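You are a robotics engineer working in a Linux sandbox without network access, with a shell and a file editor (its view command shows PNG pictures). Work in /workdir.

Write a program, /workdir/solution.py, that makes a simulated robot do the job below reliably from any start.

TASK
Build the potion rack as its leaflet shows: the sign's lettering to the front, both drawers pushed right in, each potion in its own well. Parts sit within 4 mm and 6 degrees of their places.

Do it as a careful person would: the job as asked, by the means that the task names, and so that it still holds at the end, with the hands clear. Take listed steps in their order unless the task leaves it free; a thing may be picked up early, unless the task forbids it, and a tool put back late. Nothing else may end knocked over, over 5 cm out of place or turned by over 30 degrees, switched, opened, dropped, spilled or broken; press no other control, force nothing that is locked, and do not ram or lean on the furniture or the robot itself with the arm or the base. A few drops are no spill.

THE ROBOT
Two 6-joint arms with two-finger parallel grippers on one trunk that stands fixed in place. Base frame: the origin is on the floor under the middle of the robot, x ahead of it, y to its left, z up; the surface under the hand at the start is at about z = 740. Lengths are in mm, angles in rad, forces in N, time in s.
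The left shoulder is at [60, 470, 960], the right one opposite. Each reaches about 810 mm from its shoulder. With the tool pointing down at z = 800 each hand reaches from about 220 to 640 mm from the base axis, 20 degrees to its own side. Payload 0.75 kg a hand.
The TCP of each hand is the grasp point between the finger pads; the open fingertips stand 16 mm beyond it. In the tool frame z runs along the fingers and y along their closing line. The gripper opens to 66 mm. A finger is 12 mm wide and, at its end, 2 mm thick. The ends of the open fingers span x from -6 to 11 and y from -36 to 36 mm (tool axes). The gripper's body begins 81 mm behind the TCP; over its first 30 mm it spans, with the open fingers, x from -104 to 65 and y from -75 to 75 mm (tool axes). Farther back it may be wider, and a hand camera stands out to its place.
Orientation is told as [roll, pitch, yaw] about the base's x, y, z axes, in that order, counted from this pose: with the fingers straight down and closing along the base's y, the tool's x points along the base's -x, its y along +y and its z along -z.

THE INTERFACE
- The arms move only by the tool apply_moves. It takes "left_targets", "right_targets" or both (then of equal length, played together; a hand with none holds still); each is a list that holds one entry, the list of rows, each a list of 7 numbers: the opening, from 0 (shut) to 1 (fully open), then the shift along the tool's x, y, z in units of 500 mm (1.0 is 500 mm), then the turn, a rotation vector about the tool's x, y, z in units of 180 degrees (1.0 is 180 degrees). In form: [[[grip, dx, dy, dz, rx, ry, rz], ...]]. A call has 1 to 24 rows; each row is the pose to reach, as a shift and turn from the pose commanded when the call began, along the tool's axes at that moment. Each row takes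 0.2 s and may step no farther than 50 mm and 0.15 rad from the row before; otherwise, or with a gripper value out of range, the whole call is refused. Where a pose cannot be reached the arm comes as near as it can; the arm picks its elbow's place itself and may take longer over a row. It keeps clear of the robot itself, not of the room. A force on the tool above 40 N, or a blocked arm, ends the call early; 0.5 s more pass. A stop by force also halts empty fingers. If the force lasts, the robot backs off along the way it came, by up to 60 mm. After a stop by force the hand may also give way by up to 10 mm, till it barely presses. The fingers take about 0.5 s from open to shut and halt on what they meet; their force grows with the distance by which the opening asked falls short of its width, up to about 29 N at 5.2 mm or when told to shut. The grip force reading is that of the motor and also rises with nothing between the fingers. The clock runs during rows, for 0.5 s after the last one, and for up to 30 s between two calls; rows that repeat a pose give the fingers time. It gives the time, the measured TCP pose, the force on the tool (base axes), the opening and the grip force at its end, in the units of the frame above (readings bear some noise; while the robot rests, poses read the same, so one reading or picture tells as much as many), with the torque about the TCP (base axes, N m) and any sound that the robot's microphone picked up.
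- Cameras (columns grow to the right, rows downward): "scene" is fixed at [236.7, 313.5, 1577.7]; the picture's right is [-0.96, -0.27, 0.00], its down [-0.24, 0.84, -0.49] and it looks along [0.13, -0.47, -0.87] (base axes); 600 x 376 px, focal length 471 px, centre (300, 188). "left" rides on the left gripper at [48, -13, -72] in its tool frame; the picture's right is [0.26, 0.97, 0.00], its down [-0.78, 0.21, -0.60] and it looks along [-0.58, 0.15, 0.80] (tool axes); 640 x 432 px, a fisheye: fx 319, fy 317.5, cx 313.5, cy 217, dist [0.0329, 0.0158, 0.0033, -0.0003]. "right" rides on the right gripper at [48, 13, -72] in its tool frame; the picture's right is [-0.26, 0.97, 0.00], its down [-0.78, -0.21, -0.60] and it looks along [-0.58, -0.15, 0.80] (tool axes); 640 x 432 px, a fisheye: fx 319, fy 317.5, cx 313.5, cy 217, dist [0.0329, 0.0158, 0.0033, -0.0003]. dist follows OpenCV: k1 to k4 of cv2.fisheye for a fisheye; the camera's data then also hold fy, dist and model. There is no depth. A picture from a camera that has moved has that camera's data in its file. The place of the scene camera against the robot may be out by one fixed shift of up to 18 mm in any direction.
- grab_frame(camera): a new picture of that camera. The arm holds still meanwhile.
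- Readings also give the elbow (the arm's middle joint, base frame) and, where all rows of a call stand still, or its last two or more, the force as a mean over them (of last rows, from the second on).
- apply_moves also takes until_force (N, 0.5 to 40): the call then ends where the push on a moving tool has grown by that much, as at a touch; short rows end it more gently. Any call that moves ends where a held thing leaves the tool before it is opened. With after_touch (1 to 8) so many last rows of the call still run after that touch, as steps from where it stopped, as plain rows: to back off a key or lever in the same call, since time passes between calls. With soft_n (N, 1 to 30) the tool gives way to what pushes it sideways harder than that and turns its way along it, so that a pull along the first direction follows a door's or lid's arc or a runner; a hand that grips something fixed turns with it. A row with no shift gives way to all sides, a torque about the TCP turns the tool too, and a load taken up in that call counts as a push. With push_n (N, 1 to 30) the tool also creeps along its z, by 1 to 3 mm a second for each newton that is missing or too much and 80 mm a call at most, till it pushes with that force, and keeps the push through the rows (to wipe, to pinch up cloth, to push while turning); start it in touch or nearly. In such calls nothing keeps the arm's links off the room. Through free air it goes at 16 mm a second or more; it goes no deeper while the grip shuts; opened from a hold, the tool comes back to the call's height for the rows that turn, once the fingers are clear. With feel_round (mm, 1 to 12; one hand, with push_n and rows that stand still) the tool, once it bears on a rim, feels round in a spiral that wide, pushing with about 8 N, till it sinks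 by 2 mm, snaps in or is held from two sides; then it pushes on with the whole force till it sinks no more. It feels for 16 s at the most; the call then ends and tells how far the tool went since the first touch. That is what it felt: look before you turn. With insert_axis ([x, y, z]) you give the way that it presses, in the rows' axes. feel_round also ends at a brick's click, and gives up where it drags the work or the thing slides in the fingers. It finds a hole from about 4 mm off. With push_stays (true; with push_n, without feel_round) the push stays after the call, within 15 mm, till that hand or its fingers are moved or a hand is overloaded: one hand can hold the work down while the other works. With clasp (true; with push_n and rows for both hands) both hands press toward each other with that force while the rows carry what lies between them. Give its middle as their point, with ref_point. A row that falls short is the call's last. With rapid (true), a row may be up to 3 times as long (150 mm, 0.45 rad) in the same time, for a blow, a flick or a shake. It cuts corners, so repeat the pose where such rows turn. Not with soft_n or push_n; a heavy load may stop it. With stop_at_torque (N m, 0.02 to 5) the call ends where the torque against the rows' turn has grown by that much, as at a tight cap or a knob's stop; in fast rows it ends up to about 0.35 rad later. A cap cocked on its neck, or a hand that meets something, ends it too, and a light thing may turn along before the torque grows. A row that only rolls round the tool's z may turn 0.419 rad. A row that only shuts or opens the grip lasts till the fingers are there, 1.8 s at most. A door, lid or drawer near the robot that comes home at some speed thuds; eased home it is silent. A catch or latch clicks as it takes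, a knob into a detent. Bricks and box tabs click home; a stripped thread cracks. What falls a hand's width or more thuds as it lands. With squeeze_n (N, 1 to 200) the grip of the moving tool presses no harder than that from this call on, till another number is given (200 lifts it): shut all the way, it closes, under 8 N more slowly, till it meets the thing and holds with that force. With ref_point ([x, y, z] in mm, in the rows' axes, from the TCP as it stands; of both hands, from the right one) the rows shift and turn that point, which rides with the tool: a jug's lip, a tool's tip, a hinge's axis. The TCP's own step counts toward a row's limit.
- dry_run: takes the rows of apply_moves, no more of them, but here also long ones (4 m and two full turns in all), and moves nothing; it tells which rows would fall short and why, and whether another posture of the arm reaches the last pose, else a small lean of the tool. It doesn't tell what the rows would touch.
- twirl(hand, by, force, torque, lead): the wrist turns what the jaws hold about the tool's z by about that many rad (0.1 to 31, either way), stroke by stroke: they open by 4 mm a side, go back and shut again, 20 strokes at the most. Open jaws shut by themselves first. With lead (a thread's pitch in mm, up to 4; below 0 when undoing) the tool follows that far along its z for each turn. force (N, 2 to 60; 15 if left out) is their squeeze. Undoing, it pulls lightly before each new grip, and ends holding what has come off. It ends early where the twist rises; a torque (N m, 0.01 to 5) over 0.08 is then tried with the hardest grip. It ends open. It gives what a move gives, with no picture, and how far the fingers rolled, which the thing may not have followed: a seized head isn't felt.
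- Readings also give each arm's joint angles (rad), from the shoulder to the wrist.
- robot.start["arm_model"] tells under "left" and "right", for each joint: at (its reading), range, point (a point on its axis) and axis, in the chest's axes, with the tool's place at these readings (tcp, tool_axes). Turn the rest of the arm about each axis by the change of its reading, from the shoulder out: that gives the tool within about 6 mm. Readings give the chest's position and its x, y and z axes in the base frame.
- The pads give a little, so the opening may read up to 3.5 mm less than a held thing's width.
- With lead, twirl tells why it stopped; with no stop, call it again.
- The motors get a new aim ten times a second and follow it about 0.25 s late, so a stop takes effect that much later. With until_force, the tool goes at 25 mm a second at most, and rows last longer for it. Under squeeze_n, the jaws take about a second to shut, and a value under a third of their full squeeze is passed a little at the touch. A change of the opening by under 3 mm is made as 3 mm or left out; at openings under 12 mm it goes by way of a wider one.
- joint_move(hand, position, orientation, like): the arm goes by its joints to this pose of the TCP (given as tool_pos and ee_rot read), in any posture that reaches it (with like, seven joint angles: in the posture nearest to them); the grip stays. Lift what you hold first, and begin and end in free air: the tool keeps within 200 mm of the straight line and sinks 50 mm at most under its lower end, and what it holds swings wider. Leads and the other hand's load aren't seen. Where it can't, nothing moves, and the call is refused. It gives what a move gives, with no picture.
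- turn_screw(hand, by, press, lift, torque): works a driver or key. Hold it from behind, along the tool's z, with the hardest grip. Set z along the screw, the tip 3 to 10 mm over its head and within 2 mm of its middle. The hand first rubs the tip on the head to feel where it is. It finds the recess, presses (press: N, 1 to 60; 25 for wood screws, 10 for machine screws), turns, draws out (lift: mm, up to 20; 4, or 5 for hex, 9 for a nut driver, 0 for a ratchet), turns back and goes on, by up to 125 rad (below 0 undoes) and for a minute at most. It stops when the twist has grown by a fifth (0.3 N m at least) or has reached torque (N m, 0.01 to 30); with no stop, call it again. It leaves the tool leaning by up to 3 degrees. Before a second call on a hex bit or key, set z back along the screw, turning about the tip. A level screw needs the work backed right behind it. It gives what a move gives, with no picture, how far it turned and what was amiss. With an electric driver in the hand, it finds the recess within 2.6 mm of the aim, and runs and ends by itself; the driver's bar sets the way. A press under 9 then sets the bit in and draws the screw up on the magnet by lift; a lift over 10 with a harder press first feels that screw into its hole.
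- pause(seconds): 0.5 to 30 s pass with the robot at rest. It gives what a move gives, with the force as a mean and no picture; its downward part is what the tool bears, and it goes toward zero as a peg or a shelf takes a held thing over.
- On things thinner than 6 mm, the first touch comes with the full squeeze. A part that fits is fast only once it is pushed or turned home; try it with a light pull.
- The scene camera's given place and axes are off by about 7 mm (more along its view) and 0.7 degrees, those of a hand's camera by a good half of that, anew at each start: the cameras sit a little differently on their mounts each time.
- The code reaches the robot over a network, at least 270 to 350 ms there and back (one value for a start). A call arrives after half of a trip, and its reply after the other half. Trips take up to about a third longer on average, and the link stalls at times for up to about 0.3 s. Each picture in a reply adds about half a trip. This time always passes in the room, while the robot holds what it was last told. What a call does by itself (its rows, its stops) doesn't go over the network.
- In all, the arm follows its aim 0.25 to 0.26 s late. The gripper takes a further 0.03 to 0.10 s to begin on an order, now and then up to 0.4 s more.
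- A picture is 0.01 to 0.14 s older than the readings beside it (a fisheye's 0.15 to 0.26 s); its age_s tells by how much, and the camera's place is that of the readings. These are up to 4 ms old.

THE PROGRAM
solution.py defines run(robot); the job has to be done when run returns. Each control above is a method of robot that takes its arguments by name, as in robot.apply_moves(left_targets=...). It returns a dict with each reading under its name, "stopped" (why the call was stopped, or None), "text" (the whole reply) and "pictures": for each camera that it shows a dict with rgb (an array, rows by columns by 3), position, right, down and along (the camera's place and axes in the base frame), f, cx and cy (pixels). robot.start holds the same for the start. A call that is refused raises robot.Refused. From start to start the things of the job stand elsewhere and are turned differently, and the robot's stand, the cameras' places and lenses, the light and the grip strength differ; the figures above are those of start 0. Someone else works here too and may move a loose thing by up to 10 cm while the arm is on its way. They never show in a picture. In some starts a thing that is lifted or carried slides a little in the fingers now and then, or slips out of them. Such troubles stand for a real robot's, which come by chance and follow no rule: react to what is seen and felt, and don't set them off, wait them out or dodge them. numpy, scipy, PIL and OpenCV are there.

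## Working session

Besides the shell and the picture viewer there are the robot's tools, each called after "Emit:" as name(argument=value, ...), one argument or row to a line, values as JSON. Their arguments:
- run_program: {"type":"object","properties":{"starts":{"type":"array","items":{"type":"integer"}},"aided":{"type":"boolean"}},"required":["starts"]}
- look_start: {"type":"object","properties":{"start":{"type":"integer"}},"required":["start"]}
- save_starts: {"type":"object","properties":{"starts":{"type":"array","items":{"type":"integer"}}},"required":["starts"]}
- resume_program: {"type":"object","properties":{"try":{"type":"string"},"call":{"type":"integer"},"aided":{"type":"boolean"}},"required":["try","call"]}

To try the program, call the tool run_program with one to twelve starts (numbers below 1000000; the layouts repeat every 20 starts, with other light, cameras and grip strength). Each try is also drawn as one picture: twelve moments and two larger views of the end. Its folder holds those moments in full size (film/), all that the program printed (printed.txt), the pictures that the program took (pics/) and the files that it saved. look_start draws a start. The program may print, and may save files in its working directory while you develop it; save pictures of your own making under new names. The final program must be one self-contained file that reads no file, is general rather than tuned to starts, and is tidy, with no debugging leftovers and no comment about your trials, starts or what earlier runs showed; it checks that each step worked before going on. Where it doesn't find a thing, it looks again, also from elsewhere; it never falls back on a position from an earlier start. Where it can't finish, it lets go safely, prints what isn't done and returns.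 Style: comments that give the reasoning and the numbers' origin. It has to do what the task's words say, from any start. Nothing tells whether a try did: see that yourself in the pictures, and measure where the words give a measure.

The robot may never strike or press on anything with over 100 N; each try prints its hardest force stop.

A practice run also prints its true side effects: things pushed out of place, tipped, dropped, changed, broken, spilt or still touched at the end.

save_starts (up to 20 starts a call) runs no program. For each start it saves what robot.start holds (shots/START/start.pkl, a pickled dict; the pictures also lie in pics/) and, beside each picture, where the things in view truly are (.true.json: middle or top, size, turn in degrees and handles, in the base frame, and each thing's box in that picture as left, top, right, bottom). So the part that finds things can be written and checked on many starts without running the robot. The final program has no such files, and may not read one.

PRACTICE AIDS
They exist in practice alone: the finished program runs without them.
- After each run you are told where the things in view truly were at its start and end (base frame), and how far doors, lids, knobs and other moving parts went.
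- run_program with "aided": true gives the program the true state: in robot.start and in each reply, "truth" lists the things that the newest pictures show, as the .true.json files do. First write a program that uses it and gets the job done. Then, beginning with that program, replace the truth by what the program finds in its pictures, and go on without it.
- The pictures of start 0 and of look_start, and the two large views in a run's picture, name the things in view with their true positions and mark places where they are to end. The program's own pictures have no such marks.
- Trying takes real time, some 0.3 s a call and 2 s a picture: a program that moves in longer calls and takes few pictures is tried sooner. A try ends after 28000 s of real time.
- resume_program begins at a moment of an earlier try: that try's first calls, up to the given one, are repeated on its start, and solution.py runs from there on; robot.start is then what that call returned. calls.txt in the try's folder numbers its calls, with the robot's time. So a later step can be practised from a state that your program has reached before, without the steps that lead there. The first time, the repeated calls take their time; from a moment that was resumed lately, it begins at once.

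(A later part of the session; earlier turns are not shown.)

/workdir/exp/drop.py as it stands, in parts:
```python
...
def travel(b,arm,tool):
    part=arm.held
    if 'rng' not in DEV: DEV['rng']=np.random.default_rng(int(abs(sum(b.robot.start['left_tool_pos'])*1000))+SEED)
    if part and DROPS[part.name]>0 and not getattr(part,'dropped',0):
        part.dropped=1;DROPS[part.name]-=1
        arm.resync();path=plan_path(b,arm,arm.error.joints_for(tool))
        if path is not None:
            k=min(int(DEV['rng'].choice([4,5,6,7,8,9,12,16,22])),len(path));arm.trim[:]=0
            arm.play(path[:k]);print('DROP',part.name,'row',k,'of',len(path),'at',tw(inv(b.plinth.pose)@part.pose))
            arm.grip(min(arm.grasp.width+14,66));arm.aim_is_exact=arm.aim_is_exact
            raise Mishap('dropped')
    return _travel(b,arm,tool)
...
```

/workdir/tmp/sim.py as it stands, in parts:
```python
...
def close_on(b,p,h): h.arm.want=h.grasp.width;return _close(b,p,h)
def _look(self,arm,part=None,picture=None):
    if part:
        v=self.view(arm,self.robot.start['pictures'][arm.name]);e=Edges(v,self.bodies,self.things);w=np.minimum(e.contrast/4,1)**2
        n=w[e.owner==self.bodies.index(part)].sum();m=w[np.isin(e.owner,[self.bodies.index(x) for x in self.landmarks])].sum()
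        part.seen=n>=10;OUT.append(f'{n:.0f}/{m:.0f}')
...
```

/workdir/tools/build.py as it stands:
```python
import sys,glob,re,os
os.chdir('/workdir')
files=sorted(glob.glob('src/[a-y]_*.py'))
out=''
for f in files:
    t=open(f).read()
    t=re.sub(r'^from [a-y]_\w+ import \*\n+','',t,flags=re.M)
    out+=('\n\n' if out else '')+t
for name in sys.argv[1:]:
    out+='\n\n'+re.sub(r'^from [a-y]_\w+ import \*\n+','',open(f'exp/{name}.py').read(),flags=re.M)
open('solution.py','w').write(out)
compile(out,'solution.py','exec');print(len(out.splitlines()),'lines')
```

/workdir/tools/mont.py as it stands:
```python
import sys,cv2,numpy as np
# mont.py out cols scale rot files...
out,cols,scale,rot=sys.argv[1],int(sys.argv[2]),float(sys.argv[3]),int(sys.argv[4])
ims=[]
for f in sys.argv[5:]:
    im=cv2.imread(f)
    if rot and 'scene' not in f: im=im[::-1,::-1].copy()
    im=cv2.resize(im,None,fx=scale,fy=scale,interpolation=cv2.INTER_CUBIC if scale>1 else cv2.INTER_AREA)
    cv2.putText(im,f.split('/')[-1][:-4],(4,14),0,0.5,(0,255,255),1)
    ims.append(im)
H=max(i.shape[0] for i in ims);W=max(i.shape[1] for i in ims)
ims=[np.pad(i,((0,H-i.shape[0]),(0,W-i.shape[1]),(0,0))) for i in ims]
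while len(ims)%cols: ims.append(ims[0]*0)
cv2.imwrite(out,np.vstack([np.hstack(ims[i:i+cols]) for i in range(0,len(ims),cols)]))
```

Emit:
run_program(
  starts=[300,301,302,303,304,305,306,319],
  aided=true,
)

```text
start 300: the program ran to its end; ended at 1026 s after 532 calls; force stops 0; side effects: none; picture: runs/033_start300/film.png
truly, at the start (base frame, mm): stepped side middle [518.0, 126.0, 831.0], turned 0.0 degrees; bottle tread middle [378.0, 95.0, 756.0], turned -90.0 degrees; herb drawer middle [422.0, -301.0, 766.0], turned -80.0 degrees; stepped side middle [458.0, 114.0, 831.0], turned -180.0 degrees; bottle tread middle [277.0, 18.0, 756.0], turned -89.0 degrees; herb drawer middle [422.0, -398.0, 766.0], turned -105.0 degrees; drawer divider middle [488.0, 18.0, 773.0], turned -90.0 degrees; potions sign middle [521.0, -352.0, 769.0], turned -90.0 degrees; red potion middle [328.0, -377.0, 774.0], turned -90.0 degrees; yellow potion middle [320.0, -258.0, 774.0], turned 61.0 degrees; blue potion middle [299.0, -449.0, 774.0], turned -69.0 degrees; green potion middle [289.0, -310.0, 774.0], turned -13.0 degrees; potion rack plinth middle [428.0, -130.0, 764.0], turned -90.0 degrees; potion rack board middle [403.0, -130.0, 750.0], turned -90.0 degrees; potion rack leaflet middle [720.0, -145.0, 873.0], turned -96.0 degrees
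truly, at the end (base frame, mm): stepped side middle [434.0, -64.0, 837.0], turned -90.0 degrees; bottle tread middle [443.0, -131.0, 854.0], turned -90.0 degrees; herb drawer middle [408.0, -98.0, 786.0], turned -90.0 degrees; stepped side middle [435.0, -196.0, 837.0], turned -90.0 degrees; bottle tread middle [399.0, -131.0, 812.0], turned -90.0 degrees; herb drawer middle [408.0, -164.0, 786.0], turned -90.0 degrees; drawer divider middle [416.0, -130.0, 780.0], turned -90.0 degrees; potions sign middle [478.0, -130.0, 919.0], turned -90.0 degrees; red potion middle [399.0, -103.0, 835.0], turned 71.0 degrees; yellow potion middle [400.0, -159.0, 835.0], turned -81.0 degrees; blue potion middle [443.0, -103.0, 877.0], turned 128.0 degrees; green potion middle [443.0, -159.0, 877.0], turned -167.0 degrees; tea towel middle [548.0, -603.0, 760.0], its own corners [[542.0, -735.0, 741.0], [608.0, -621.0, 742.0], [491.0, -498.0, 741.0], [521.0, -687.0, 759.0]], 23% lying open
[532] the rack is built
[532] real 722 s

start 301: the program ran to its end; ended at 1047 s after 542 calls; force stops 0; side effects: none; picture: runs/033_start301/film.png
truly, at the start (base frame, mm): stepped side middle [568.0, 176.0, 831.0], turned 0.0 degrees; bottle tread middle [428.0, 145.0, 756.0], turned -90.0 degrees; herb drawer middle [472.0, -251.0, 766.0], turned -80.0 degrees; stepped side middle [508.0, 164.0, 831.0], turned -180.0 degrees; bottle tread middle [342.0, 14.0, 756.0], turned 81.0 degrees; herb drawer middle [461.0, -358.0, 766.0], turned -31.0 degrees; drawer divider middle [538.0, 68.0, 773.0], turned -90.0 degrees; potions sign middle [571.0, -302.0, 769.0], turned -90.0 degrees; red potion middle [378.0, -327.0, 774.0], turned -90.0 degrees; yellow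 potion middle [378.0, -215.0, 774.0], turned -90.0 degrees; blue potion middle [340.0, -399.0, 774.0], turned -157.0 degrees; green potion middle [356.0, -261.0, 774.0], turned 135.0 degrees; potion rack plinth middle [478.0, -80.0, 764.0], turned -90.0 degrees; potion rack board middle [453.0, -80.0, 750.0], turned -90.0 degrees
truly, at the end (base frame, mm): stepped side middle [485.0, -146.0, 837.0], turned -90.0 degrees; bottle tread middle [494.0, -80.0, 854.0], turned -90.0 degrees; herb drawer middle [459.0, -113.0, 786.0], turned -90.0 degrees; stepped side middle [485.0, -14.0, 837.0], turned -90.0 degrees; bottle tread middle [450.0, -80.0, 812.0], turned 90.0 degrees; herb drawer middle [459.0, -47.0, 786.0], turned -90.0 degrees; drawer divider middle [466.0, -80.0, 780.0], turned 90.0 degrees; potions sign middle [529.0, -79.0, 919.0], turned -90.0 degrees; red potion middle [450.0, -52.0, 835.0], turned 68.0 degrees; yellow potion middle [450.0, -107.0, 835.0], turned 126.0 degrees; blue potion middle [494.0, -52.0, 877.0], turned 46.0 degrees; green potion middle [494.0, -107.0, 877.0], turned 14.0 degrees; tea towel middle [598.0, -553.0, 760.0], its own corners [[591.0, -686.0, 741.0], [657.0, -571.0, 742.0], [541.0, -448.0, 741.0], [570.0, -638.0, 759.0]], 23% lying open
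[542] the rack is built
[542] real 735 s

start 302: the program ran to its end; ended at 1232 s after 618 calls; force stops 0; side effects: none; picture: runs/033_start302/film.png
truly, at the start (base frame, mm): stepped side middle [568.0, 126.0, 831.0], turned 0.0 degrees; bottle tread middle [428.0, 95.0, 756.0], turned -90.0 degrees; herb drawer middle [472.0, -301.0, 766.0], turned -80.0 degrees; stepped side middle [508.0, 114.0, 831.0], turned -180.0 degrees; bottle tread middle [351.0, 36.0, 756.0], turned 93.0 degrees; herb drawer middle [472.0, -398.0, 766.0], turned -105.0 degrees; drawer divider middle [538.0, 18.0, 773.0], turned -90.0 degrees; potions sign middle [571.0, -352.0, 769.0], turned -90.0 degrees; red potion middle [378.0, -377.0, 774.0], turned -90.0 degrees; yellow potion middle [378.0, -265.0, 774.0], turned -90.0 degrees; blue potion middle [340.0, -444.0, 774.0], turned -166.0 degrees; green potion middle [353.0, -321.0, 774.0], turned -90.0 degrees; potion rack plinth middle [478.0, -130.0, 764.0], turned -90.0 degrees; potion rack board middle [453.0, -130.0, 750.0], turned -90.0 degrees; potion rack leaflet middle [743.0, -153.0, 873.0], turned -91.0 degrees
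truly, at the end (base frame, mm): stepped side middle [484.0, -64.0, 837.0], turned -90.0 degrees; bottle tread middle [493.0, -130.0, 854.0], turned -90.0 degrees; herb drawer middle [458.0, -98.0, 786.0], turned -90.0 degrees; stepped side middle [485.0, -196.0, 837.0], turned -90.0 degrees; bottle tread middle [450.0, -130.0, 812.0], turned 90.0 degrees; herb drawer middle [458.0, -163.0, 786.0], turned -90.0 degrees; drawer divider middle [466.0, -130.0, 780.0], turned -90.0 degrees; potions sign middle [528.0, -130.0, 919.0], turned -90.0 degrees; red potion middle [450.0, -102.0, 835.0], turned 76.0 degrees; yellow potion middle [450.0, -158.0, 835.0], turned -20.0 degrees; blue potion middle [493.0, -102.0, 877.0], turned 31.0 degrees; tea towel middle [598.0, -603.0, 760.0], its own corners [[591.0, -736.0, 741.0], [657.0, -621.0, 742.0], [541.0, -498.0, 741.0], [570.0, -688.0, 759.0]], 23% lying open
[197] the right arm stopped short: stopped in row 5 (right hand): the held thing left the tool; the commanded pose is now the measured one
[198] the tread has slipped out
[249] the tread isn't where it was
[307] the sign has slid in the fingers
[618] the rack is built
[618] real 890 s

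start 303: the program ran to its end; ended at 1081 s after 559 calls; force stops 0; side effects: none; picture: runs/033_start303/film.png
truly, at the start (base frame, mm): stepped side middle [568.0, 276.0, 831.0], turned 0.0 degrees; bottle tread middle [443.0, 280.0, 756.0], turned -75.0 degrees; herb drawer middle [472.0, -151.0, 766.0], turned -80.0 degrees; stepped side middle [508.0, 264.0, 831.0], turned -180.0 degrees; bottle tread middle [305.0, 161.0, 756.0], turned -84.0 degrees; herb drawer middle [472.0, -248.0, 766.0], turned -105.0 degrees; drawer divider middle [538.0, 168.0, 773.0], turned -90.0 degrees; potions sign middle [571.0, -202.0, 769.0], turned -90.0 degrees; red potion middle [378.0, -227.0, 774.0], turned -90.0 degrees; yellow potion middle [378.0, -115.0, 774.0], turned -90.0 degrees; blue potion middle [365.0, -299.0, 774.0], turned 29.0 degrees; green potion middle [353.0, -171.0, 774.0], turned -90.0 degrees; potion rack plinth middle [478.0, 20.0, 764.0], turned -90.0 degrees; potion rack board middle [453.0, 20.0, 750.0], turned -90.0 degrees
truly, at the end (base frame, mm): stepped side middle [485.0, -46.0, 837.0], turned -90.0 degrees; bottle tread middle [450.0, 20.0, 812.0], turned 90.0 degrees; herb drawer middle [459.0, 53.0, 786.0], turned -90.0 degrees; stepped side middle [485.0, 86.0, 837.0], turned -90.0 degrees; bottle tread middle [494.0, 20.0, 854.0], turned 90.0 degrees; herb drawer middle [459.0, -12.0, 786.0], turned -90.0 degrees; drawer divider middle [466.0, 20.0, 780.0], turned -90.0 degrees; potions sign middle [529.0, 20.0, 919.0], turned -90.0 degrees; red potion middle [451.0, 48.0, 835.0], turned -36.0 degrees; yellow potion middle [451.0, -8.0, 835.0], turned -28.0 degrees; blue potion middle [494.0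, 48.0, 877.0], turned -73.0 degrees; green potion middle [494.0, -8.0, 877.0], turned -62.0 degrees; tea towel middle [598.0, -453.0, 760.0], its own corners [[591.0, -586.0, 741.0], [657.0, -471.0, 742.0], [541.0, -348.0, 741.0], [570.0, -538.0, 759.0]], 23% lying open
[145] the tread isn't where it was
[372] the drawer has slid in the fingers
[559] the rack is built
[559] real 787 s

start 304: the program ran to its end; ended at 1076 s after 561 calls; force stops 0; side effects: none; picture: runs/033_start304/film.png
truly, at the start (base frame, mm): stepped side middle [568.0, 326.0, 831.0], turned 0.0 degrees; bottle tread middle [428.0, 295.0, 756.0], turned -90.0 degrees; herb drawer middle [472.0, -101.0, 766.0], turned -80.0 degrees; stepped side middle [508.0, 314.0, 831.0], turned -180.0 degrees; bottle tread middle [327.0, 231.0, 756.0], turned -112.0 degrees; herb drawer middle [472.0, -198.0, 766.0], turned -105.0 degrees; drawer divider middle [538.0, 218.0, 773.0], turned -90.0 degrees; potions sign middle [571.0, -152.0, 769.0], turned -90.0 degrees; red potion middle [378.0, -177.0, 774.0], turned -90.0 degrees; yellow potion middle [371.0, -81.0, 774.0], turned -24.0 degrees; blue potion middle [353.0, -233.0, 774.0], turned -90.0 degrees; green potion middle [334.0, -124.0, 774.0], turned -76.0 degrees; potion rack plinth middle [478.0, 70.0, 764.0], turned -90.0 degrees; potion rack board middle [453.0, 70.0, 750.0], turned -90.0 degrees; potion rack leaflet middle [734.0, -14.0, 873.0], turned -90.0 degrees
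truly, at the end (base frame, mm): stepped side middle [485.0, 136.0, 837.0], turned -90.0 degrees; bottle tread middle [450.0, 71.0, 812.0], turned -90.0 degrees; herb drawer middle [458.0, 38.0, 786.0], turned -90.0 degrees; stepped side middle [485.0, 4.0, 837.0], turned -90.0 degrees; bottle tread middle [493.0, 71.0, 854.0], turned 90.0 degrees; herb drawer middle [459.0, 102.0, 786.0], turned -90.0 degrees; drawer divider middle [466.0, 70.0, 780.0], turned -90.0 degrees; potions sign middle [528.0, 71.0, 919.0], turned -90.0 degrees; red potion middle [450.0, 99.0, 835.0], turned -167.0 degrees; yellow potion middle [450.0, 43.0, 835.0], turned 9.0 degrees; blue potion middle [493.0, 98.0, 877.0], turned 173.0 degrees; green potion middle [493.0, 42.0, 877.0], turned -68.0 degrees; tea towel middle [598.0, -403.0, 760.0], its own corners [[591.0, -535.0, 741.0], [657.0, -421.0, 742.0], [541.0, -298.0, 741.0], [571.0, -487.0, 759.0]], 23% lying open
[148]     seating lower tread -> False [-1.2  2.6 25.5 -4.8 -2.6 -0.6]
[150] the tread has slid in the fingers
[561] the rack is built
[561] real 763 s

start 305: the program ran to its end; ended at 1091 s after 550 calls; force stops 0; side effects: none; picture: runs/033_start305/film.png
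truly, at the start (base frame, mm): stepped side middle [568.0, 276.0, 831.0], turned 0.0 degrees; bottle tread middle [450.0, 245.0, 756.0], turned -94.0 degrees; herb drawer middle [472.0, -151.0, 766.0], turned -80.0 degrees; stepped side middle [508.0, 264.0, 831.0], turned -180.0 degrees; bottle tread middle [324.0, 213.0, 756.0], turned -71.0 degrees; herb drawer middle [472.0, -248.0, 766.0], turned -105.0 degrees; drawer divider middle [538.0, 168.0, 773.0], turned -90.0 degrees; potions sign middle [571.0, -202.0, 769.0], turned -90.0 degrees; red potion middle [378.0, -227.0, 774.0], turned -90.0 degrees; yellow potion middle [378.0, -115.0, 774.0], turned -90.0 degrees; blue potion middle [353.0, -283.0, 774.0], turned -90.0 degrees; green potion middle [353.0, -171.0, 774.0], turned -90.0 degrees; potion rack plinth middle [478.0, 20.0, 764.0], turned -90.0 degrees; potion rack board middle [453.0, 20.0, 750.0], turned -90.0 degrees
truly, at the end (base frame, mm): stepped side middle [484.0, -47.0, 837.0], turned -90.0 degrees; bottle tread middle [493.0, 20.0, 854.0], turned 90.0 degrees; herb drawer middle [458.0, 52.0, 786.0], turned -90.0 degrees; stepped side middle [484.0, 85.0, 837.0], turned -90.0 degrees; bottle tread middle [449.0, 19.0, 812.0], turned 90.0 degrees; herb drawer middle [458.0, -13.0, 786.0], turned -90.0 degrees; drawer divider middle [466.0, 20.0, 780.0], turned -90.0 degrees; potions sign middle [528.0, 20.0, 919.0], turned -90.0 degrees; red potion middle [449.0, 47.0, 835.0], turned -178.0 degrees; yellow potion middle [449.0, -9.0, 835.0], turned 134.0 degrees; blue potion middle [494.0, 48.0, 877.0], turned 161.0 degrees; green potion middle [493.0, -9.0, 877.0], turned -67.0 degrees; tea towel middle [598.0, -453.0, 760.0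], its own corners [[591.0, -585.0, 741.0], [658.0, -471.0, 742.0], [541.0, -348.0, 741.0], [571.0, -537.0, 759.0]], 23% lying open
[341] the drawer isn't where it was
[550] the rack is built
[550] real 778 s

start 306: the program ran to its end; ended at 981 s after 519 calls; force stops 0; side effects: none; picture: runs/033_start306/film.png
truly, at the start (base frame, mm): stepped side middle [618.0, 276.0, 831.0], turned 0.0 degrees; bottle tread middle [478.0, 245.0, 756.0], turned -90.0 degrees; herb drawer middle [522.0, -151.0, 766.0], turned -80.0 degrees; stepped side middle [558.0, 264.0, 831.0], turned -180.0 degrees; bottle tread middle [397.0, 217.0, 756.0], turned 98.0 degrees; herb drawer middle [522.0, -248.0, 766.0], turned -105.0 degrees; drawer divider middle [588.0, 168.0, 773.0], turned -90.0 degrees; potions sign middle [621.0, -202.0, 769.0], turned -90.0 degrees; red potion middle [428.0, -227.0, 774.0], turned -90.0 degrees; yellow potion middle [411.0, -115.0, 774.0], turned 18.0 degrees; blue potion middle [418.0, -268.0, 774.0], turned -179.0 degrees; green potion middle [403.0, -171.0, 774.0], turned -90.0 degrees; potion rack board middle [503.0, 20.0, 750.0], turned -90.0 degrees; potion rack plinth middle [528.0, 20.0, 764.0], turned -90.0 degrees
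truly, at the end (base frame, mm): stepped side middle [535.0, -46.0, 837.0], turned -90.0 degrees; bottle tread middle [500.0, 21.0, 812.0], turned -90.0 degrees; herb drawer middle [508.0, -12.0, 786.0], turned -90.0 degrees; stepped side middle [535.0, 86.0, 837.0], turned -90.0 degrees; bottle tread middle [543.0, 20.0, 854.0], turned -90.0 degrees; herb drawer middle [508.0, 54.0, 786.0], turned -90.0 degrees; drawer divider middle [516.0, 21.0, 780.0], turned -90.0 degrees; potions sign middle [579.0, 20.0, 919.0], turned -90.0 degrees; red potion middle [500.0, 49.0, 835.0], turned -178.0 degrees; yellow potion middle [500.0, -8.0, 835.0], turned 36.0 degrees; blue potion middle [544.0, 48.0, 877.0], turned 102.0 degrees; green potion middle [544.0, -8.0, 877.0], turned -84.0 degrees; tea towel middle [648.0, -453.0, 760.0], its own corners [[641.0, -586.0, 741.0], [707.0, -471.0, 742.0], [591.0, -348.0, 741.0], [620.0, -538.0, 759.0]], 23% lying open
[247] the sign has slid in the fingers
[519] the rack is built
[519] real 694 s

start 319: the program ran to its end; ended at 1211 s after 599 calls; force stops 0; side effects: none; picture: runs/033_start319/film.png
truly, at the start (base frame, mm): stepped side middle [568.0, 176.0, 831.0], turned 0.0 degrees; bottle tread middle [405.0, 188.0, 756.0], turned -44.0 degrees; herb drawer middle [472.0, -251.0, 766.0], turned -80.0 degrees; stepped side middle [508.0, 164.0, 831.0], turned -180.0 degrees; bottle tread middle [321.0, -152.0, 756.0], turned 79.0 degrees; herb drawer middle [472.0, -348.0, 766.0], turned -105.0 degrees; drawer divider middle [538.0, 68.0, 773.0], turned -90.0 degrees; potions sign middle [571.0, -302.0, 769.0], turned -90.0 degrees; red potion middle [378.0, -327.0, 774.0], turned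 -90.0 degrees; yellow potion middle [397.0, -236.0, 774.0], turned 5.0 degrees; blue potion middle [368.0, -380.0, 774.0], turned 83.0 degrees; green potion middle [353.0, -271.0, 774.0], turned -90.0 degrees; potion rack plinth middle [478.0, -80.0, 764.0], turned -90.0 degrees; potion rack board middle [453.0, -80.0, 750.0], turned -90.0 degrees
truly, at the end (base frame, mm): stepped side middle [483.0, -147.0, 837.0], turned -90.0 degrees; bottle tread middle [492.0, -81.0, 854.0], turned -90.0 degrees; herb drawer middle [457.0, -114.0, 786.0], turned -90.0 degrees; stepped side middle [483.0, -15.0, 837.0], turned -90.0 degrees; bottle tread middle [448.0, -81.0, 812.0], turned 90.0 degrees; herb drawer middle [456.0, -49.0, 786.0], turned -90.0 degrees; drawer divider middle [464.0, -81.0, 780.0], turned 90.0 degrees; potions sign middle [527.0, -81.0, 919.0], turned -90.0 degrees; red potion middle [448.0, -53.0, 835.0], turned 80.0 degrees; yellow potion middle [448.0, -109.0, 835.0], turned -150.0 degrees; blue potion middle [491.0, -53.0, 877.0], turned -75.0 degrees; green potion middle [492.0, -110.0, 877.0], turned 146.0 degrees; tea towel middle [598.0, -553.0, 760.0], its own corners [[591.0, -686.0, 741.0], [657.0, -571.0, 742.0], [541.0, -448.0, 741.0], [570.0, -638.0, 759.0]], 23% lying open
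[234] the right arm stopped short: stopped in row 6 (right hand): the held thing left the tool; the commanded pose is now the measured one
[235] the tread has slipped out
[599] the rack is built
[599] real 837 s
```

View /workdir/runs/033_start302/film.png

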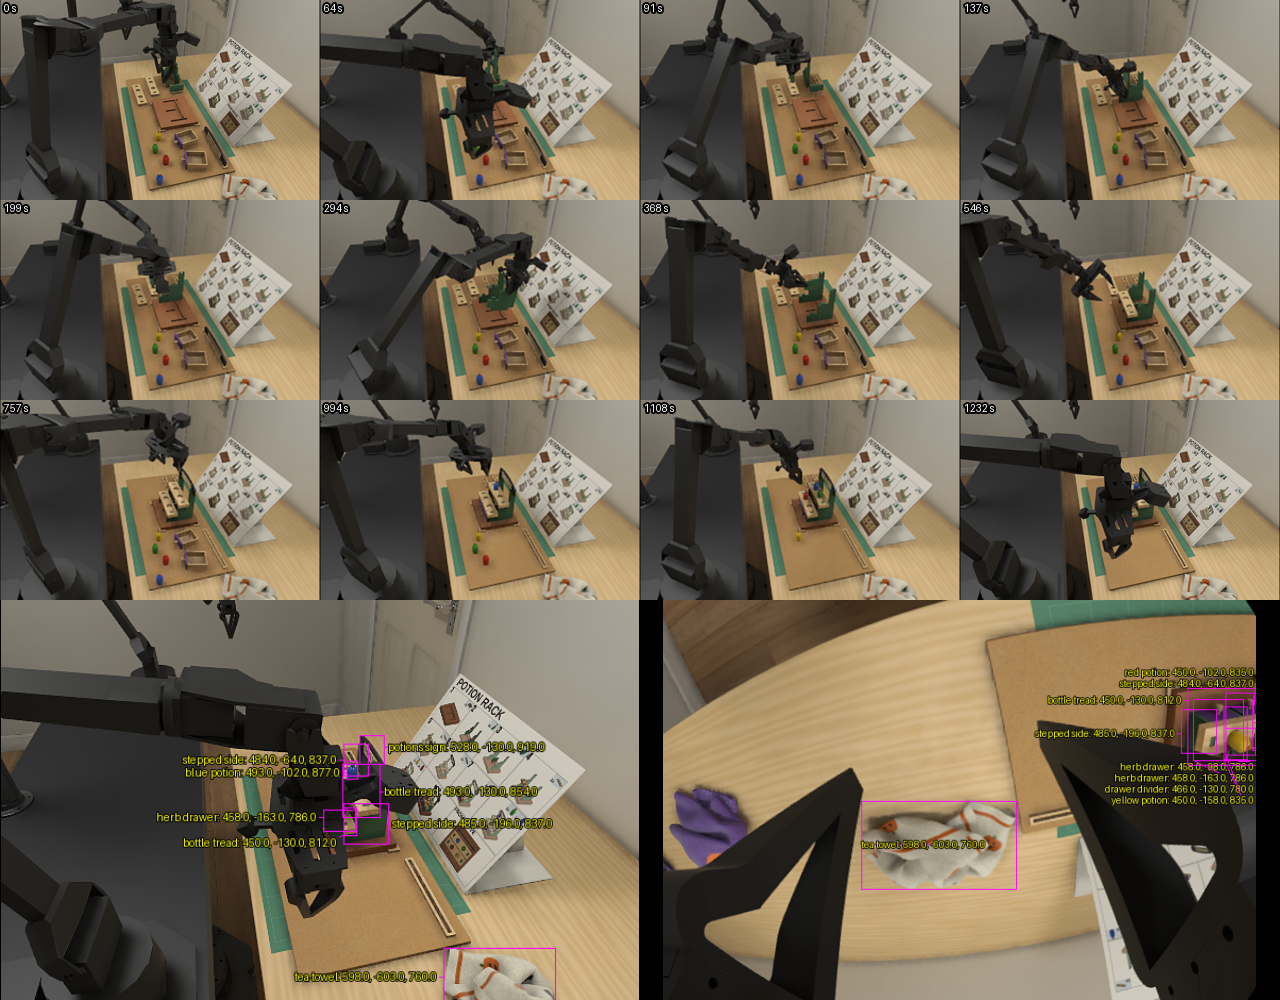

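```bash
cd /workdir; cp -r src tmp/src_ctx10a; ls runs/033_start302 | grep -v "^fit\|^snap\|^state"; grep -n "sits\|inspect" runs/033_start302/log.txt | tail -14; sed -n '/\[14[0-9]\] seat/,/\[150\]/p' runs/033_start304/log.txt | cut -c1-220 | head -50
```

```text
calls.txt
film
film.png
log.txt
pics
printed.txt
solution.py
447:   sits yellow potion True [ 1.   0.  -0.3  0.   1.5  3.2]
450:[612] inspect 
454:   sits left side True [ 0.6  0.2 -0.5 -0.1  0.2 -0.2]
456:   sits right side True [ 0.8 -0.2 -0.6  0.   0.2 -0.4]
458:   sits divider True [ 0.9 -0.4 -0.5 -0.1 -0.   0.2]
460:   sits lower tread True [ 0.4 -0.2  0.4 -0.  -0.3  0.1]
462:   sits upper tread True [-0.3 -0.   0.6  0.1 -0.1  0.2]
464:   sits sign True [ 1.  -0.1  0.6  0.  -0.1  0. ]
466:   sits left drawer True [-0.8  0.1  0.5  0.6 -0.6  1.2]
468:   sits right drawer True [ 0.9  0.  -0.5  1.7 -1.   0.1]
470:   sits blue potion True [ 1.1 -0.3  0.1  0.1 -0.   0.3]
472:   sits green potion True [ 1.  -1.3  0.2 -0.4 -0.5  0. ]
474:   sits red potion True [ 1.5 -0.3  0.2 -0.4 -0.4 -0.3]
476:   sits yellow potion True [ 1.9 -0.7  0.4 -0.2 -0.9  0.1]
```

```bash
cd /workdir && for f in runs/0{24,25,26,27,28,29,30,33}_*/log.txt; do if grep -q "left the tool\|slipped out" $f; then echo "== $f"; grep -n "pick_up\|hand_over\|put_down\| seat \|left the tool\|slipped out" $f | grep -B2 -A0 "STOPPED.*left the tool\|slipped out" | grep -v "^--\|stopped short" | cut -c1-170; fi; done
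```

```text
== runs/029_start200/log.txt
414:[557] pick_up red potion R 0.0 p[ 0 0 21] z[-5 -1 -9] cam[-8 -2 5] str398
418:[565] seat red potion R 2.2 p[ 0 0 21] z[ 5 -0 -9] cam[ 9 -0 5] str437 pivot[7.8 7.8 0. ] entry[-1.6 -1.6  7.  -4.9  4.9  0. ]
419:   STOPPED 566 stopped in row 22 (right hand): the held thing left the tool; the commanded pose is now the measured one
423:[567] !! the red potion has slipped out
== runs/029_start203/log.txt
149:[190] pick_up tread L 2.3 p[ 0 10 9] z[-1 4 -9] cam[ 1 -9 -4] str452
153:[198] seat upper tread L 2.0 p[ 0 10 9] z[ 0 -4 -9] cam[-0 9 -4] str580 pivot[0. 0. 0.] entry[-2.   1.3 12.6  0.  -7.   0. ]
154:   STOPPED 199 stopped in row 7 (left hand): the held thing left the tool; the commanded pose is now the measured one
158:[200] !! the tread has slipped out
== runs/029_start205/log.txt
118:[137] pick_up tread L 2.3 p[ 0 20 9] z[-1 4 -9] cam[ 3 -9 -4] str429
122:[146] seat lower tread L 1.5 p[ 0 20 9] z[ 0 -4 -9] cam[-0 9 -4] str562 pivot[0. 0. 0.] entry[-2.   1.3 12.6  0.  -7.   0. ]
123:   STOPPED 147 stopped in row 5 (left hand): the held thing left the tool; the commanded pose is now the measured one
126:[148] !! the tread has slipped out
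== runs/029_start206/log.txt
94:[123] seat divider L 2.9 p[-24  0 34] z[ 5 -0 -9] cam[-9 1 -5] str566 pivot[-22.   0.   0.] entry[  4.    1.8  14.    3.  -12.5   0. ]
121:[151] pick_up tread L 1.9 p[-15 28 13] z[-0 -3 -9] cam[ 1 9 -3] str452
124:   STOPPED 162 stopped in row 6 (left hand): the held thing left the tool; the commanded pose is now the measured one
127:[163] !! the tread has slipped out
== runs/029_start207/log.txt
83:[92] pick_up divider L 1.2 p[-24  0 34] z[ 7 0 -7] cam[-7 -0 -7] str421
87:[100] seat divider L 3.1 p[-24  0 34] z[ 7 0 -7] cam[-7 -0 -7] str510 pivot[-22.   0.   0.] entry[  4.    1.8  14.    3.  -12.5   0. ]
88:   STOPPED 101 stopped in row 8 (left hand): the held thing left the tool; the commanded pose is now the measured one
92:[102] !! the divider has slipped out
== runs/029_start217/log.txt
206:[239] pick_up drawer R 0.2 p[-19  0 21] z[ -1  2 -10] cam[-6 8 3] str424
210:[248] seat left drawer R 1.2 p[-19  0 21] z[ 3  0 -10] cam[10 0 3] str557 pivot[42.5 28.5  0. ] entry[-68.   -2.2   2.5   0.    0.   -6. ]
211:   STOPPED 249 stopped in row 6 (right hand): the held thing left the tool; the commanded pose is now the measured one
214:[250] !! the drawer has slipped out
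== runs/030_start207/log.txt
154:[179] pick_up tread L 1.5 p[0 0 9] z[ -0  3 -10] cam[ 0 -10 -3] str388
158:[191] seat upper tread L 0.4 p[0 0 9] z[ 0 -3 -10] cam[-0 10 -3] str585 pivot[0. 0. 0.] entry[-2.   1.3 12.6  0.  -7.   0. ]
159:   STOPPED 192 stopped in row 8 (left hand): the held thing left the tool; the commanded pose is now the measured one
163:[193] !! the tread has slipped out
171:[202] pick_up tread L 1.0 p[0 0 9] z[ 0  3 -10] cam[ -1 -10 -3] str388
175:[212] seat upper tread L 0.4 p[0 0 9] z[ 0 -3 -10] cam[-0 10 -3] str585 pivot[0. 0. 0.] entry[-2.   1.3 12.6  0.  -7.   0. ]
176:   STOPPED 213 stopped in row 7 (left hand): the held thing left the tool; the commanded pose is now the measured one
180:[214] !! the tread has slipped out
== runs/033_start302/log.txt
132:[185] pick_up tread R 1.1 p[ 0 20 9] z[ -0  0 -10] cam[ 0 -10 -0] str583
136:[196] seat lower tread R 1.4 p[ 0 20 9] z[ 0  0 -10] cam[ -0 -10 -0] str521 pivot[0. 0. 0.] entry[-2.  -1.3 12.6  0.  -7.   0. ]
137:   STOPPED 197 stopped in row 5 (right hand): the held thing left the tool; the commanded pose is now the measured one
140:[198] !! the tread has slipped out
== runs/033_start319/log.txt
153:[210] put_down [341.9  20.3 749.    0.    0.   -0.6]
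157:[218] pick_up tread R 1.2 p[0 0 9] z[ -0  1 -10] cam[ -0 -10 -1] str547
160:   STOPPED 234 stopped in row 6 (right hand): the held thing left the tool; the commanded pose is now the measured one
163:[235] !! the tread has slipped out
```

```bash
cd /workdir && sed -i 's/choice(\[4,5,6,7,8,9,12,16,22\])/choice([5,5,6,6,7,8,8,10,14,22])/' exp/drop.py && sed -i 's/^    part=arm.held$/    part=arm.held/' exp/drop.py && sed -i 's/^def _look(self,arm,part=None,picture=None):/def _look(self,arm,part=None,picture=None):\n    if part: part.support=(50,1.0)/' tmp/sim.py && ./py tools/build.py dev drop
```

```text
2779 lines
```

Emit:
run_program(
  starts=[3,6,9,12],
  aided=true,
)

```text
start 3: the program ran to its end; ended at 589 s after 252 calls; force stops 0; side effects: none; picture: runs/034_start3/film.png
truly, at the start (base frame, mm): stepped side middle [568.0, 276.0, 831.0], turned 0.0 degrees; bottle tread middle [443.0, 280.0, 756.0], turned -75.0 degrees; herb drawer middle [472.0, -151.0, 766.0], turned -80.0 degrees; stepped side middle [508.0, 264.0, 831.0], turned -180.0 degrees; bottle tread middle [305.0, 161.0, 756.0], turned -84.0 degrees; herb drawer middle [472.0, -248.0, 766.0], turned -105.0 degrees; drawer divider middle [538.0, 168.0, 773.0], turned -90.0 degrees; potions sign middle [571.0, -202.0, 769.0], turned -90.0 degrees; red potion middle [378.0, -227.0, 774.0], turned -90.0 degrees; yellow potion middle [378.0, -115.0, 774.0], turned -90.0 degrees; blue potion middle [365.0, -299.0, 774.0], turned 29.0 degrees; green potion middle [353.0, -171.0, 774.0], turned -90.0 degrees; potion rack plinth middle [478.0, 20.0, 764.0], turned -90.0 degrees; potion rack board middle [453.0, 20.0, 750.0], turned -90.0 degrees
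truly, at the end (base frame, mm): stepped side middle [484.0, -46.0, 837.0], turned -90.0 degrees; bottle tread middle [443.0, 280.0, 756.0], turned -75.0 degrees; herb drawer middle [472.0, -151.0, 766.0], turned -80.0 degrees; stepped side middle [484.0, 85.0, 837.0], turned -90.0 degrees; bottle tread middle [305.0, 161.0, 756.0], turned -84.0 degrees; herb drawer middle [472.0, -248.0, 766.0], turned -105.0 degrees; drawer divider middle [465.0, 20.0, 780.0], turned 90.0 degrees; potions sign middle [571.0, -202.0, 769.0], turned -90.0 degrees; red potion middle [378.0, -227.0, 774.0], turned -90.0 degrees; yellow potion middle [378.0, -115.0, 774.0], turned -90.0 degrees; blue potion middle [365.0, -299.0, 774.0], turned 29.0 degrees; green potion middle [353.0, -171.0, 774.0], turned -90.0 degrees; tea towel middle [598.0, -453.0, 760.0], its own corners [[591.0, -586.0, 741.0], [657.0, -471.0, 742.0], [541.0, -348.0, 741.0], [570.0, -538.0, 759.0]], 23% lying open
[18] DROP side row 8 of 48 at [ 26.4 275.3 158.    0.6   0.4 -90.3]
[19] dropped
[20] the side has slipped out
[48] the side has slid in the fingers
[94] DROP side row 7 of 27 at [ 81.8 236.1 177.7   6.3   3.9  89.6]
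[95] dropped
[96] the side has slipped out
[166] DROP divider row 6 of 21 at [ 34.7 147.  104.4   0.1  -0.9   1.3]
[167] dropped
[168] the divider has slipped out
[210]     seating divider -> False [  6.5  -4.1  29.9   3.7 -12.9   0.2]
[252] not in place: lower tread, upper tread, sign, left drawer, right drawer, blue potion, green potion, red potion, yellow potion
[252] real 418 s

start 6: the program ran to its end; ended at 784 s after 302 calls; force stops 0; side effects: none; picture: runs/034_start6/film.png
truly, at the start (base frame, mm): stepped side middle [618.0, 276.0, 831.0], turned 0.0 degrees; bottle tread middle [478.0, 245.0, 756.0], turned -90.0 degrees; herb drawer middle [522.0, -151.0, 766.0], turned -80.0 degrees; stepped side middle [558.0, 264.0, 831.0], turned -180.0 degrees; bottle tread middle [397.0, 217.0, 756.0], turned 98.0 degrees; herb drawer middle [522.0, -248.0, 766.0], turned -105.0 degrees; drawer divider middle [588.0, 168.0, 773.0], turned -90.0 degrees; potions sign middle [621.0, -202.0, 769.0], turned -90.0 degrees; red potion middle [428.0, -227.0, 774.0], turned -90.0 degrees; yellow potion middle [411.0, -115.0, 774.0], turned 18.0 degrees; blue potion middle [418.0, -268.0, 774.0], turned -179.0 degrees; green potion middle [403.0, -171.0, 774.0], turned -90.0 degrees; potion rack board middle [503.0, 20.0, 750.0], turned -90.0 degrees; potion rack plinth middle [528.0, 20.0, 764.0], turned -90.0 degrees
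truly, at the end (base frame, mm): stepped side middle [534.0, 85.0, 837.0], turned -90.0 degrees; bottle tread middle [478.0, 245.0, 756.0], turned -90.0 degrees; herb drawer middle [522.0, -151.0, 766.0], turned -80.0 degrees; stepped side middle [534.0, -46.0, 837.0], turned -90.0 degrees; bottle tread middle [397.0, 217.0, 756.0], turned 98.0 degrees; herb drawer middle [522.0, -248.0, 766.0], turned -105.0 degrees; drawer divider middle [514.0, 20.0, 780.0], turned 90.0 degrees; potions sign middle [621.0, -202.0, 769.0], turned -90.0 degrees; red potion middle [428.0, -227.0, 774.0], turned -90.0 degrees; yellow potion middle [411.0, -115.0, 774.0], turned 18.0 degrees; blue potion middle [418.0, -268.0, 774.0], turned -179.0 degrees; green potion middle [403.0, -171.0, 774.0], turned -90.0 degrees; tea towel middle [648.0, -453.0, 760.0], its own corners [[641.0, -585.0, 741.0], [708.0, -471.0, 742.0], [591.0, -348.0, 741.0], [621.0, -537.0, 759.0]], 23% lying open
[21] DROP side row 14 of 47 at [-20.2 261.7 107.5   2.9  33.5 -80. ]
[22] dropped
[23] the side has slipped out
[33] things have moved, so the grasp of the side has to be planned anew
[112] DROP side row 6 of 34 at [ 63.9 214.4  79.9  11.   12.6 101.5]
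[113] dropped
[114] the side has slipped out
[217] DROP divider row 7 of 19 at [ 32.7  85.5 199.5   4.7   4.    0.5]
[218] dropped
[219] the divider has slipped out
[302] not in place: lower tread, upper tread, sign, left drawer, right drawer, blue potion, green potion, red potion, yellow potion
[302] real 538 s

start 9: the program ran to its end; ended at 563 s after 220 calls; force stops 0; side effects: none; picture: runs/034_start9/film.png
truly, at the start (base frame, mm): stepped side middle [568.0, 326.0, 831.0], turned 0.0 degrees; bottle tread middle [422.0, 339.0, 756.0], turned 101.0 degrees; herb drawer middle [468.0, -84.0, 766.0], turned 97.0 degrees; stepped side middle [508.0, 314.0, 831.0], turned -180.0 degrees; bottle tread middle [324.0, 251.0, 756.0], turned 79.0 degrees; herb drawer middle [472.0, -198.0, 766.0], turned -105.0 degrees; drawer divider middle [538.0, 218.0, 773.0], turned -90.0 degrees; potions sign middle [571.0, -152.0, 769.0], turned -90.0 degrees; red potion middle [378.0, -177.0, 774.0], turned -90.0 degrees; yellow potion middle [392.0, -80.0, 774.0], turned -134.0 degrees; blue potion middle [353.0, -233.0, 774.0], turned -90.0 degrees; green potion middle [353.0, -121.0, 774.0], turned -90.0 degrees; potion rack plinth middle [478.0, 70.0, 764.0], turned -90.0 degrees; potion rack board middle [453.0, 70.0, 750.0], turned -90.0 degrees; potion rack leaflet middle [728.0, 136.0, 873.0], turned -87.0 degrees
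truly, at the end (base frame, mm): stepped side middle [483.0, 136.0, 837.0], turned -90.0 degrees; bottle tread middle [422.0, 339.0, 756.0], turned 101.0 degrees; herb drawer middle [468.0, -84.0, 766.0], turned 97.0 degrees; stepped side middle [483.0, 4.0, 837.0], turned -90.0 degrees; bottle tread middle [324.0, 251.0, 756.0], turned 79.0 degrees; herb drawer middle [472.0, -198.0, 766.0], turned -105.0 degrees; drawer divider middle [464.0, 70.0, 780.0], turned -91.0 degrees; potions sign middle [571.0, -152.0, 769.0], turned -90.0 degrees; red potion middle [378.0, -177.0, 774.0], turned -90.0 degrees; yellow potion middle [392.0, -80.0, 774.0], turned -134.0 degrees; blue potion middle [353.0, -233.0, 774.0], turned -90.0 degrees; green potion middle [353.0, -121.0, 774.0], turned -90.0 degrees; tea towel middle [598.0, -403.0, 760.0], its own corners [[591.0, -536.0, 741.0], [657.0, -421.0, 742.0], [541.0, -298.0, 741.0], [570.0, -488.0, 759.0]], 23% lying open
[23] DROP side row 22 of 48 at [-22.5 242.  116.7  15.1  60.3 -53.4]
[24] dropped
[25] the side has slipped out
[37] things have moved, so the grasp of the side has to be planned anew
[119] DROP side row 14 of 14 at [ 7.6 68.6 41.4  3.  -7.6  0.3]
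[120] dropped
[166] DROP divider row 7 of 24 at [ 58.9 153.7 175.6   0.9   1.3   1.3]
[167] dropped
[168] the divider has slipped out
[220] not in place: lower tread, upper tread, sign, left drawer, right drawer, blue potion, green potion, red potion, yellow potion
[220] real 403 s

start 12: the program ran to its end; ended at 554 s after 214 calls; force stops 0; side effects: none; picture: runs/034_start12/film.png
truly, at the start (base frame, mm): stepped side middle [518.0, 176.0, 831.0], turned 0.0 degrees; bottle tread middle [396.0, 115.0, 756.0], turned -104.0 degrees; herb drawer middle [422.0, -251.0, 766.0], turned -80.0 degrees; stepped side middle [458.0, 164.0, 831.0], turned -180.0 degrees; bottle tread middle [302.0, 164.0, 756.0], turned 76.0 degrees; herb drawer middle [422.0, -348.0, 766.0], turned -105.0 degrees; drawer divider middle [488.0, 68.0, 773.0], turned -90.0 degrees; potions sign middle [521.0, -302.0, 769.0], turned -90.0 degrees; red potion middle [328.0, -327.0, 774.0], turned -90.0 degrees; yellow potion middle [328.0, -215.0, 774.0], turned -90.0 degrees; blue potion middle [303.0, -383.0, 774.0], turned -90.0 degrees; green potion middle [303.0, -271.0, 774.0], turned -90.0 degrees; potion rack plinth middle [428.0, -80.0, 764.0], turned -90.0 degrees; potion rack board middle [403.0, -80.0, 750.0], turned -90.0 degrees; potion rack leaflet middle [717.0, 28.0, 873.0], turned -98.0 degrees
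truly, at the end (base frame, mm): stepped side middle [434.0, -146.0, 837.0], turned -90.0 degrees; bottle tread middle [396.0, 115.0, 756.0], turned -104.0 degrees; herb drawer middle [422.0, -251.0, 766.0], turned -80.0 degrees; stepped side middle [434.0, -14.0, 837.0], turned -90.0 degrees; bottle tread middle [302.0, 164.0, 756.0], turned 76.0 degrees; herb drawer middle [422.0, -348.0, 766.0], turned -105.0 degrees; drawer divider middle [492.0, 43.0, 768.0], turned -90.0 degrees; potions sign middle [521.0, -302.0, 769.0], turned -90.0 degrees; red potion middle [328.0, -327.0, 774.0], turned -90.0 degrees; yellow potion middle [328.0, -215.0, 774.0], turned -90.0 degrees; blue potion middle [303.0, -383.0, 774.0], turned -90.0 degrees; green potion middle [303.0, -271.0, 774.0], turned -90.0 degrees; tea towel middle [548.0, -553.0, 760.0], its own corners [[541.0, -686.0, 741.0], [607.0, -571.0, 742.0], [491.0, -448.0, 741.0], [520.0, -638.0, 759.0]], 23% lying open
[20] DROP side row 14 of 45 at [-26.4 261.4 112.4   4.6  33.8 -86.7]
[21] dropped
[22] the side has slipped out
[109] DROP side row 6 of 21 at [ 39.3 171.1 130.7  10.1  -4.3  79.4]
[110] dropped
[111] the side has slipped out
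[194] DROP divider row 5 of 28 at [ 63.5 150.8 143.9   5.7  -1.7  -0.3]
[195] dropped
[196] the divider has slipped out
[206] SKIP divider no hand can get at the divider
[214] not in place: divider, lower tread, upper tread, sign, left drawer, right drawer, blue potion, green potion, red potion, yellow potion
[214] real 379 s
```

```bash
cd /workdir && tail -22 runs/034_start12/log.txt | cut -c1-200; ls runs/034_start12/fit02*; ./py tools/mont.py tmp/m.jpg 2 0.6 0 runs/034_start12/fit020[0-9].jpg
```

```text
   SOUND 195 heard: thud
[195] !! dropped
== checkpoint 195
[196] !! the divider has slipped out
[196] find_missing ['divider']
   look198 l marks=272,0.94 hand[-0.9 -0.5 -0.9 -0.1  0.1  0.1]
   look201 r marks=441,0.94 hand[-1.   0.6 -0.4  0.1  0.1  0. ]
   seek divider (True, 170) True [  60.9  147.4   14.4  -15.   114.9 -128.3] err[ 2.1  0.6 -2. ] 8s
   look204 l marks=196,0.93 hand[-0.  -0.2  0.9 -0.2 -0.  -0.1]
   look206 l marks=240,0.93 hand[-0.2  0.   0.1  0.3 -0.1 -0.1]
   seek divider (True, 35) True [  61.1  146.5   14.   -13.4  111.7 -129.9] err[ 2.2 -0.2 -1.4] 13s
[206] awkward_pickup divider
[206] !! SKIP divider no hand can get at the divider
[207] inspect 
   look210 r marks=530,0.97 hand[ 0.3  0.3 -0.3  0.1  0.  -0. ]
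   look212 r marks=527,0.96 hand[-0.1  0.9 -0.   0.3 -0.1 -0.2]
   refit side 2 views 294,0.94 moved[-0.1  0.  -0.   0.1  0.1  0.1] err[ 0.6  0.1 -0. ] 1s
   sits left side True [ 0.3  0.  -0.  -0.1  0.2  0.1]
   refit side 2 views 297,0.95 moved[ 0.1 -0.1 -0.  -0.1 -0.   0. ] err[ 0.5 -0.1  0. ] 1s
   sits right side True [ 0.3 -0.2  0.  -0.   0.2 -0.2]
[214] !! not in place: divider, lower tread, upper tread, sign, left drawer, right drawer, blue potion, green potion, red potion, yellow potion
[214] !! real 379 s
runs/034_start12/fit0201.jpg
runs/034_start12/fit0204.jpg
runs/034_start12/fit0206.jpg
runs/034_start12/fit0210.jpg
runs/034_start12/fit0212.jpg
```

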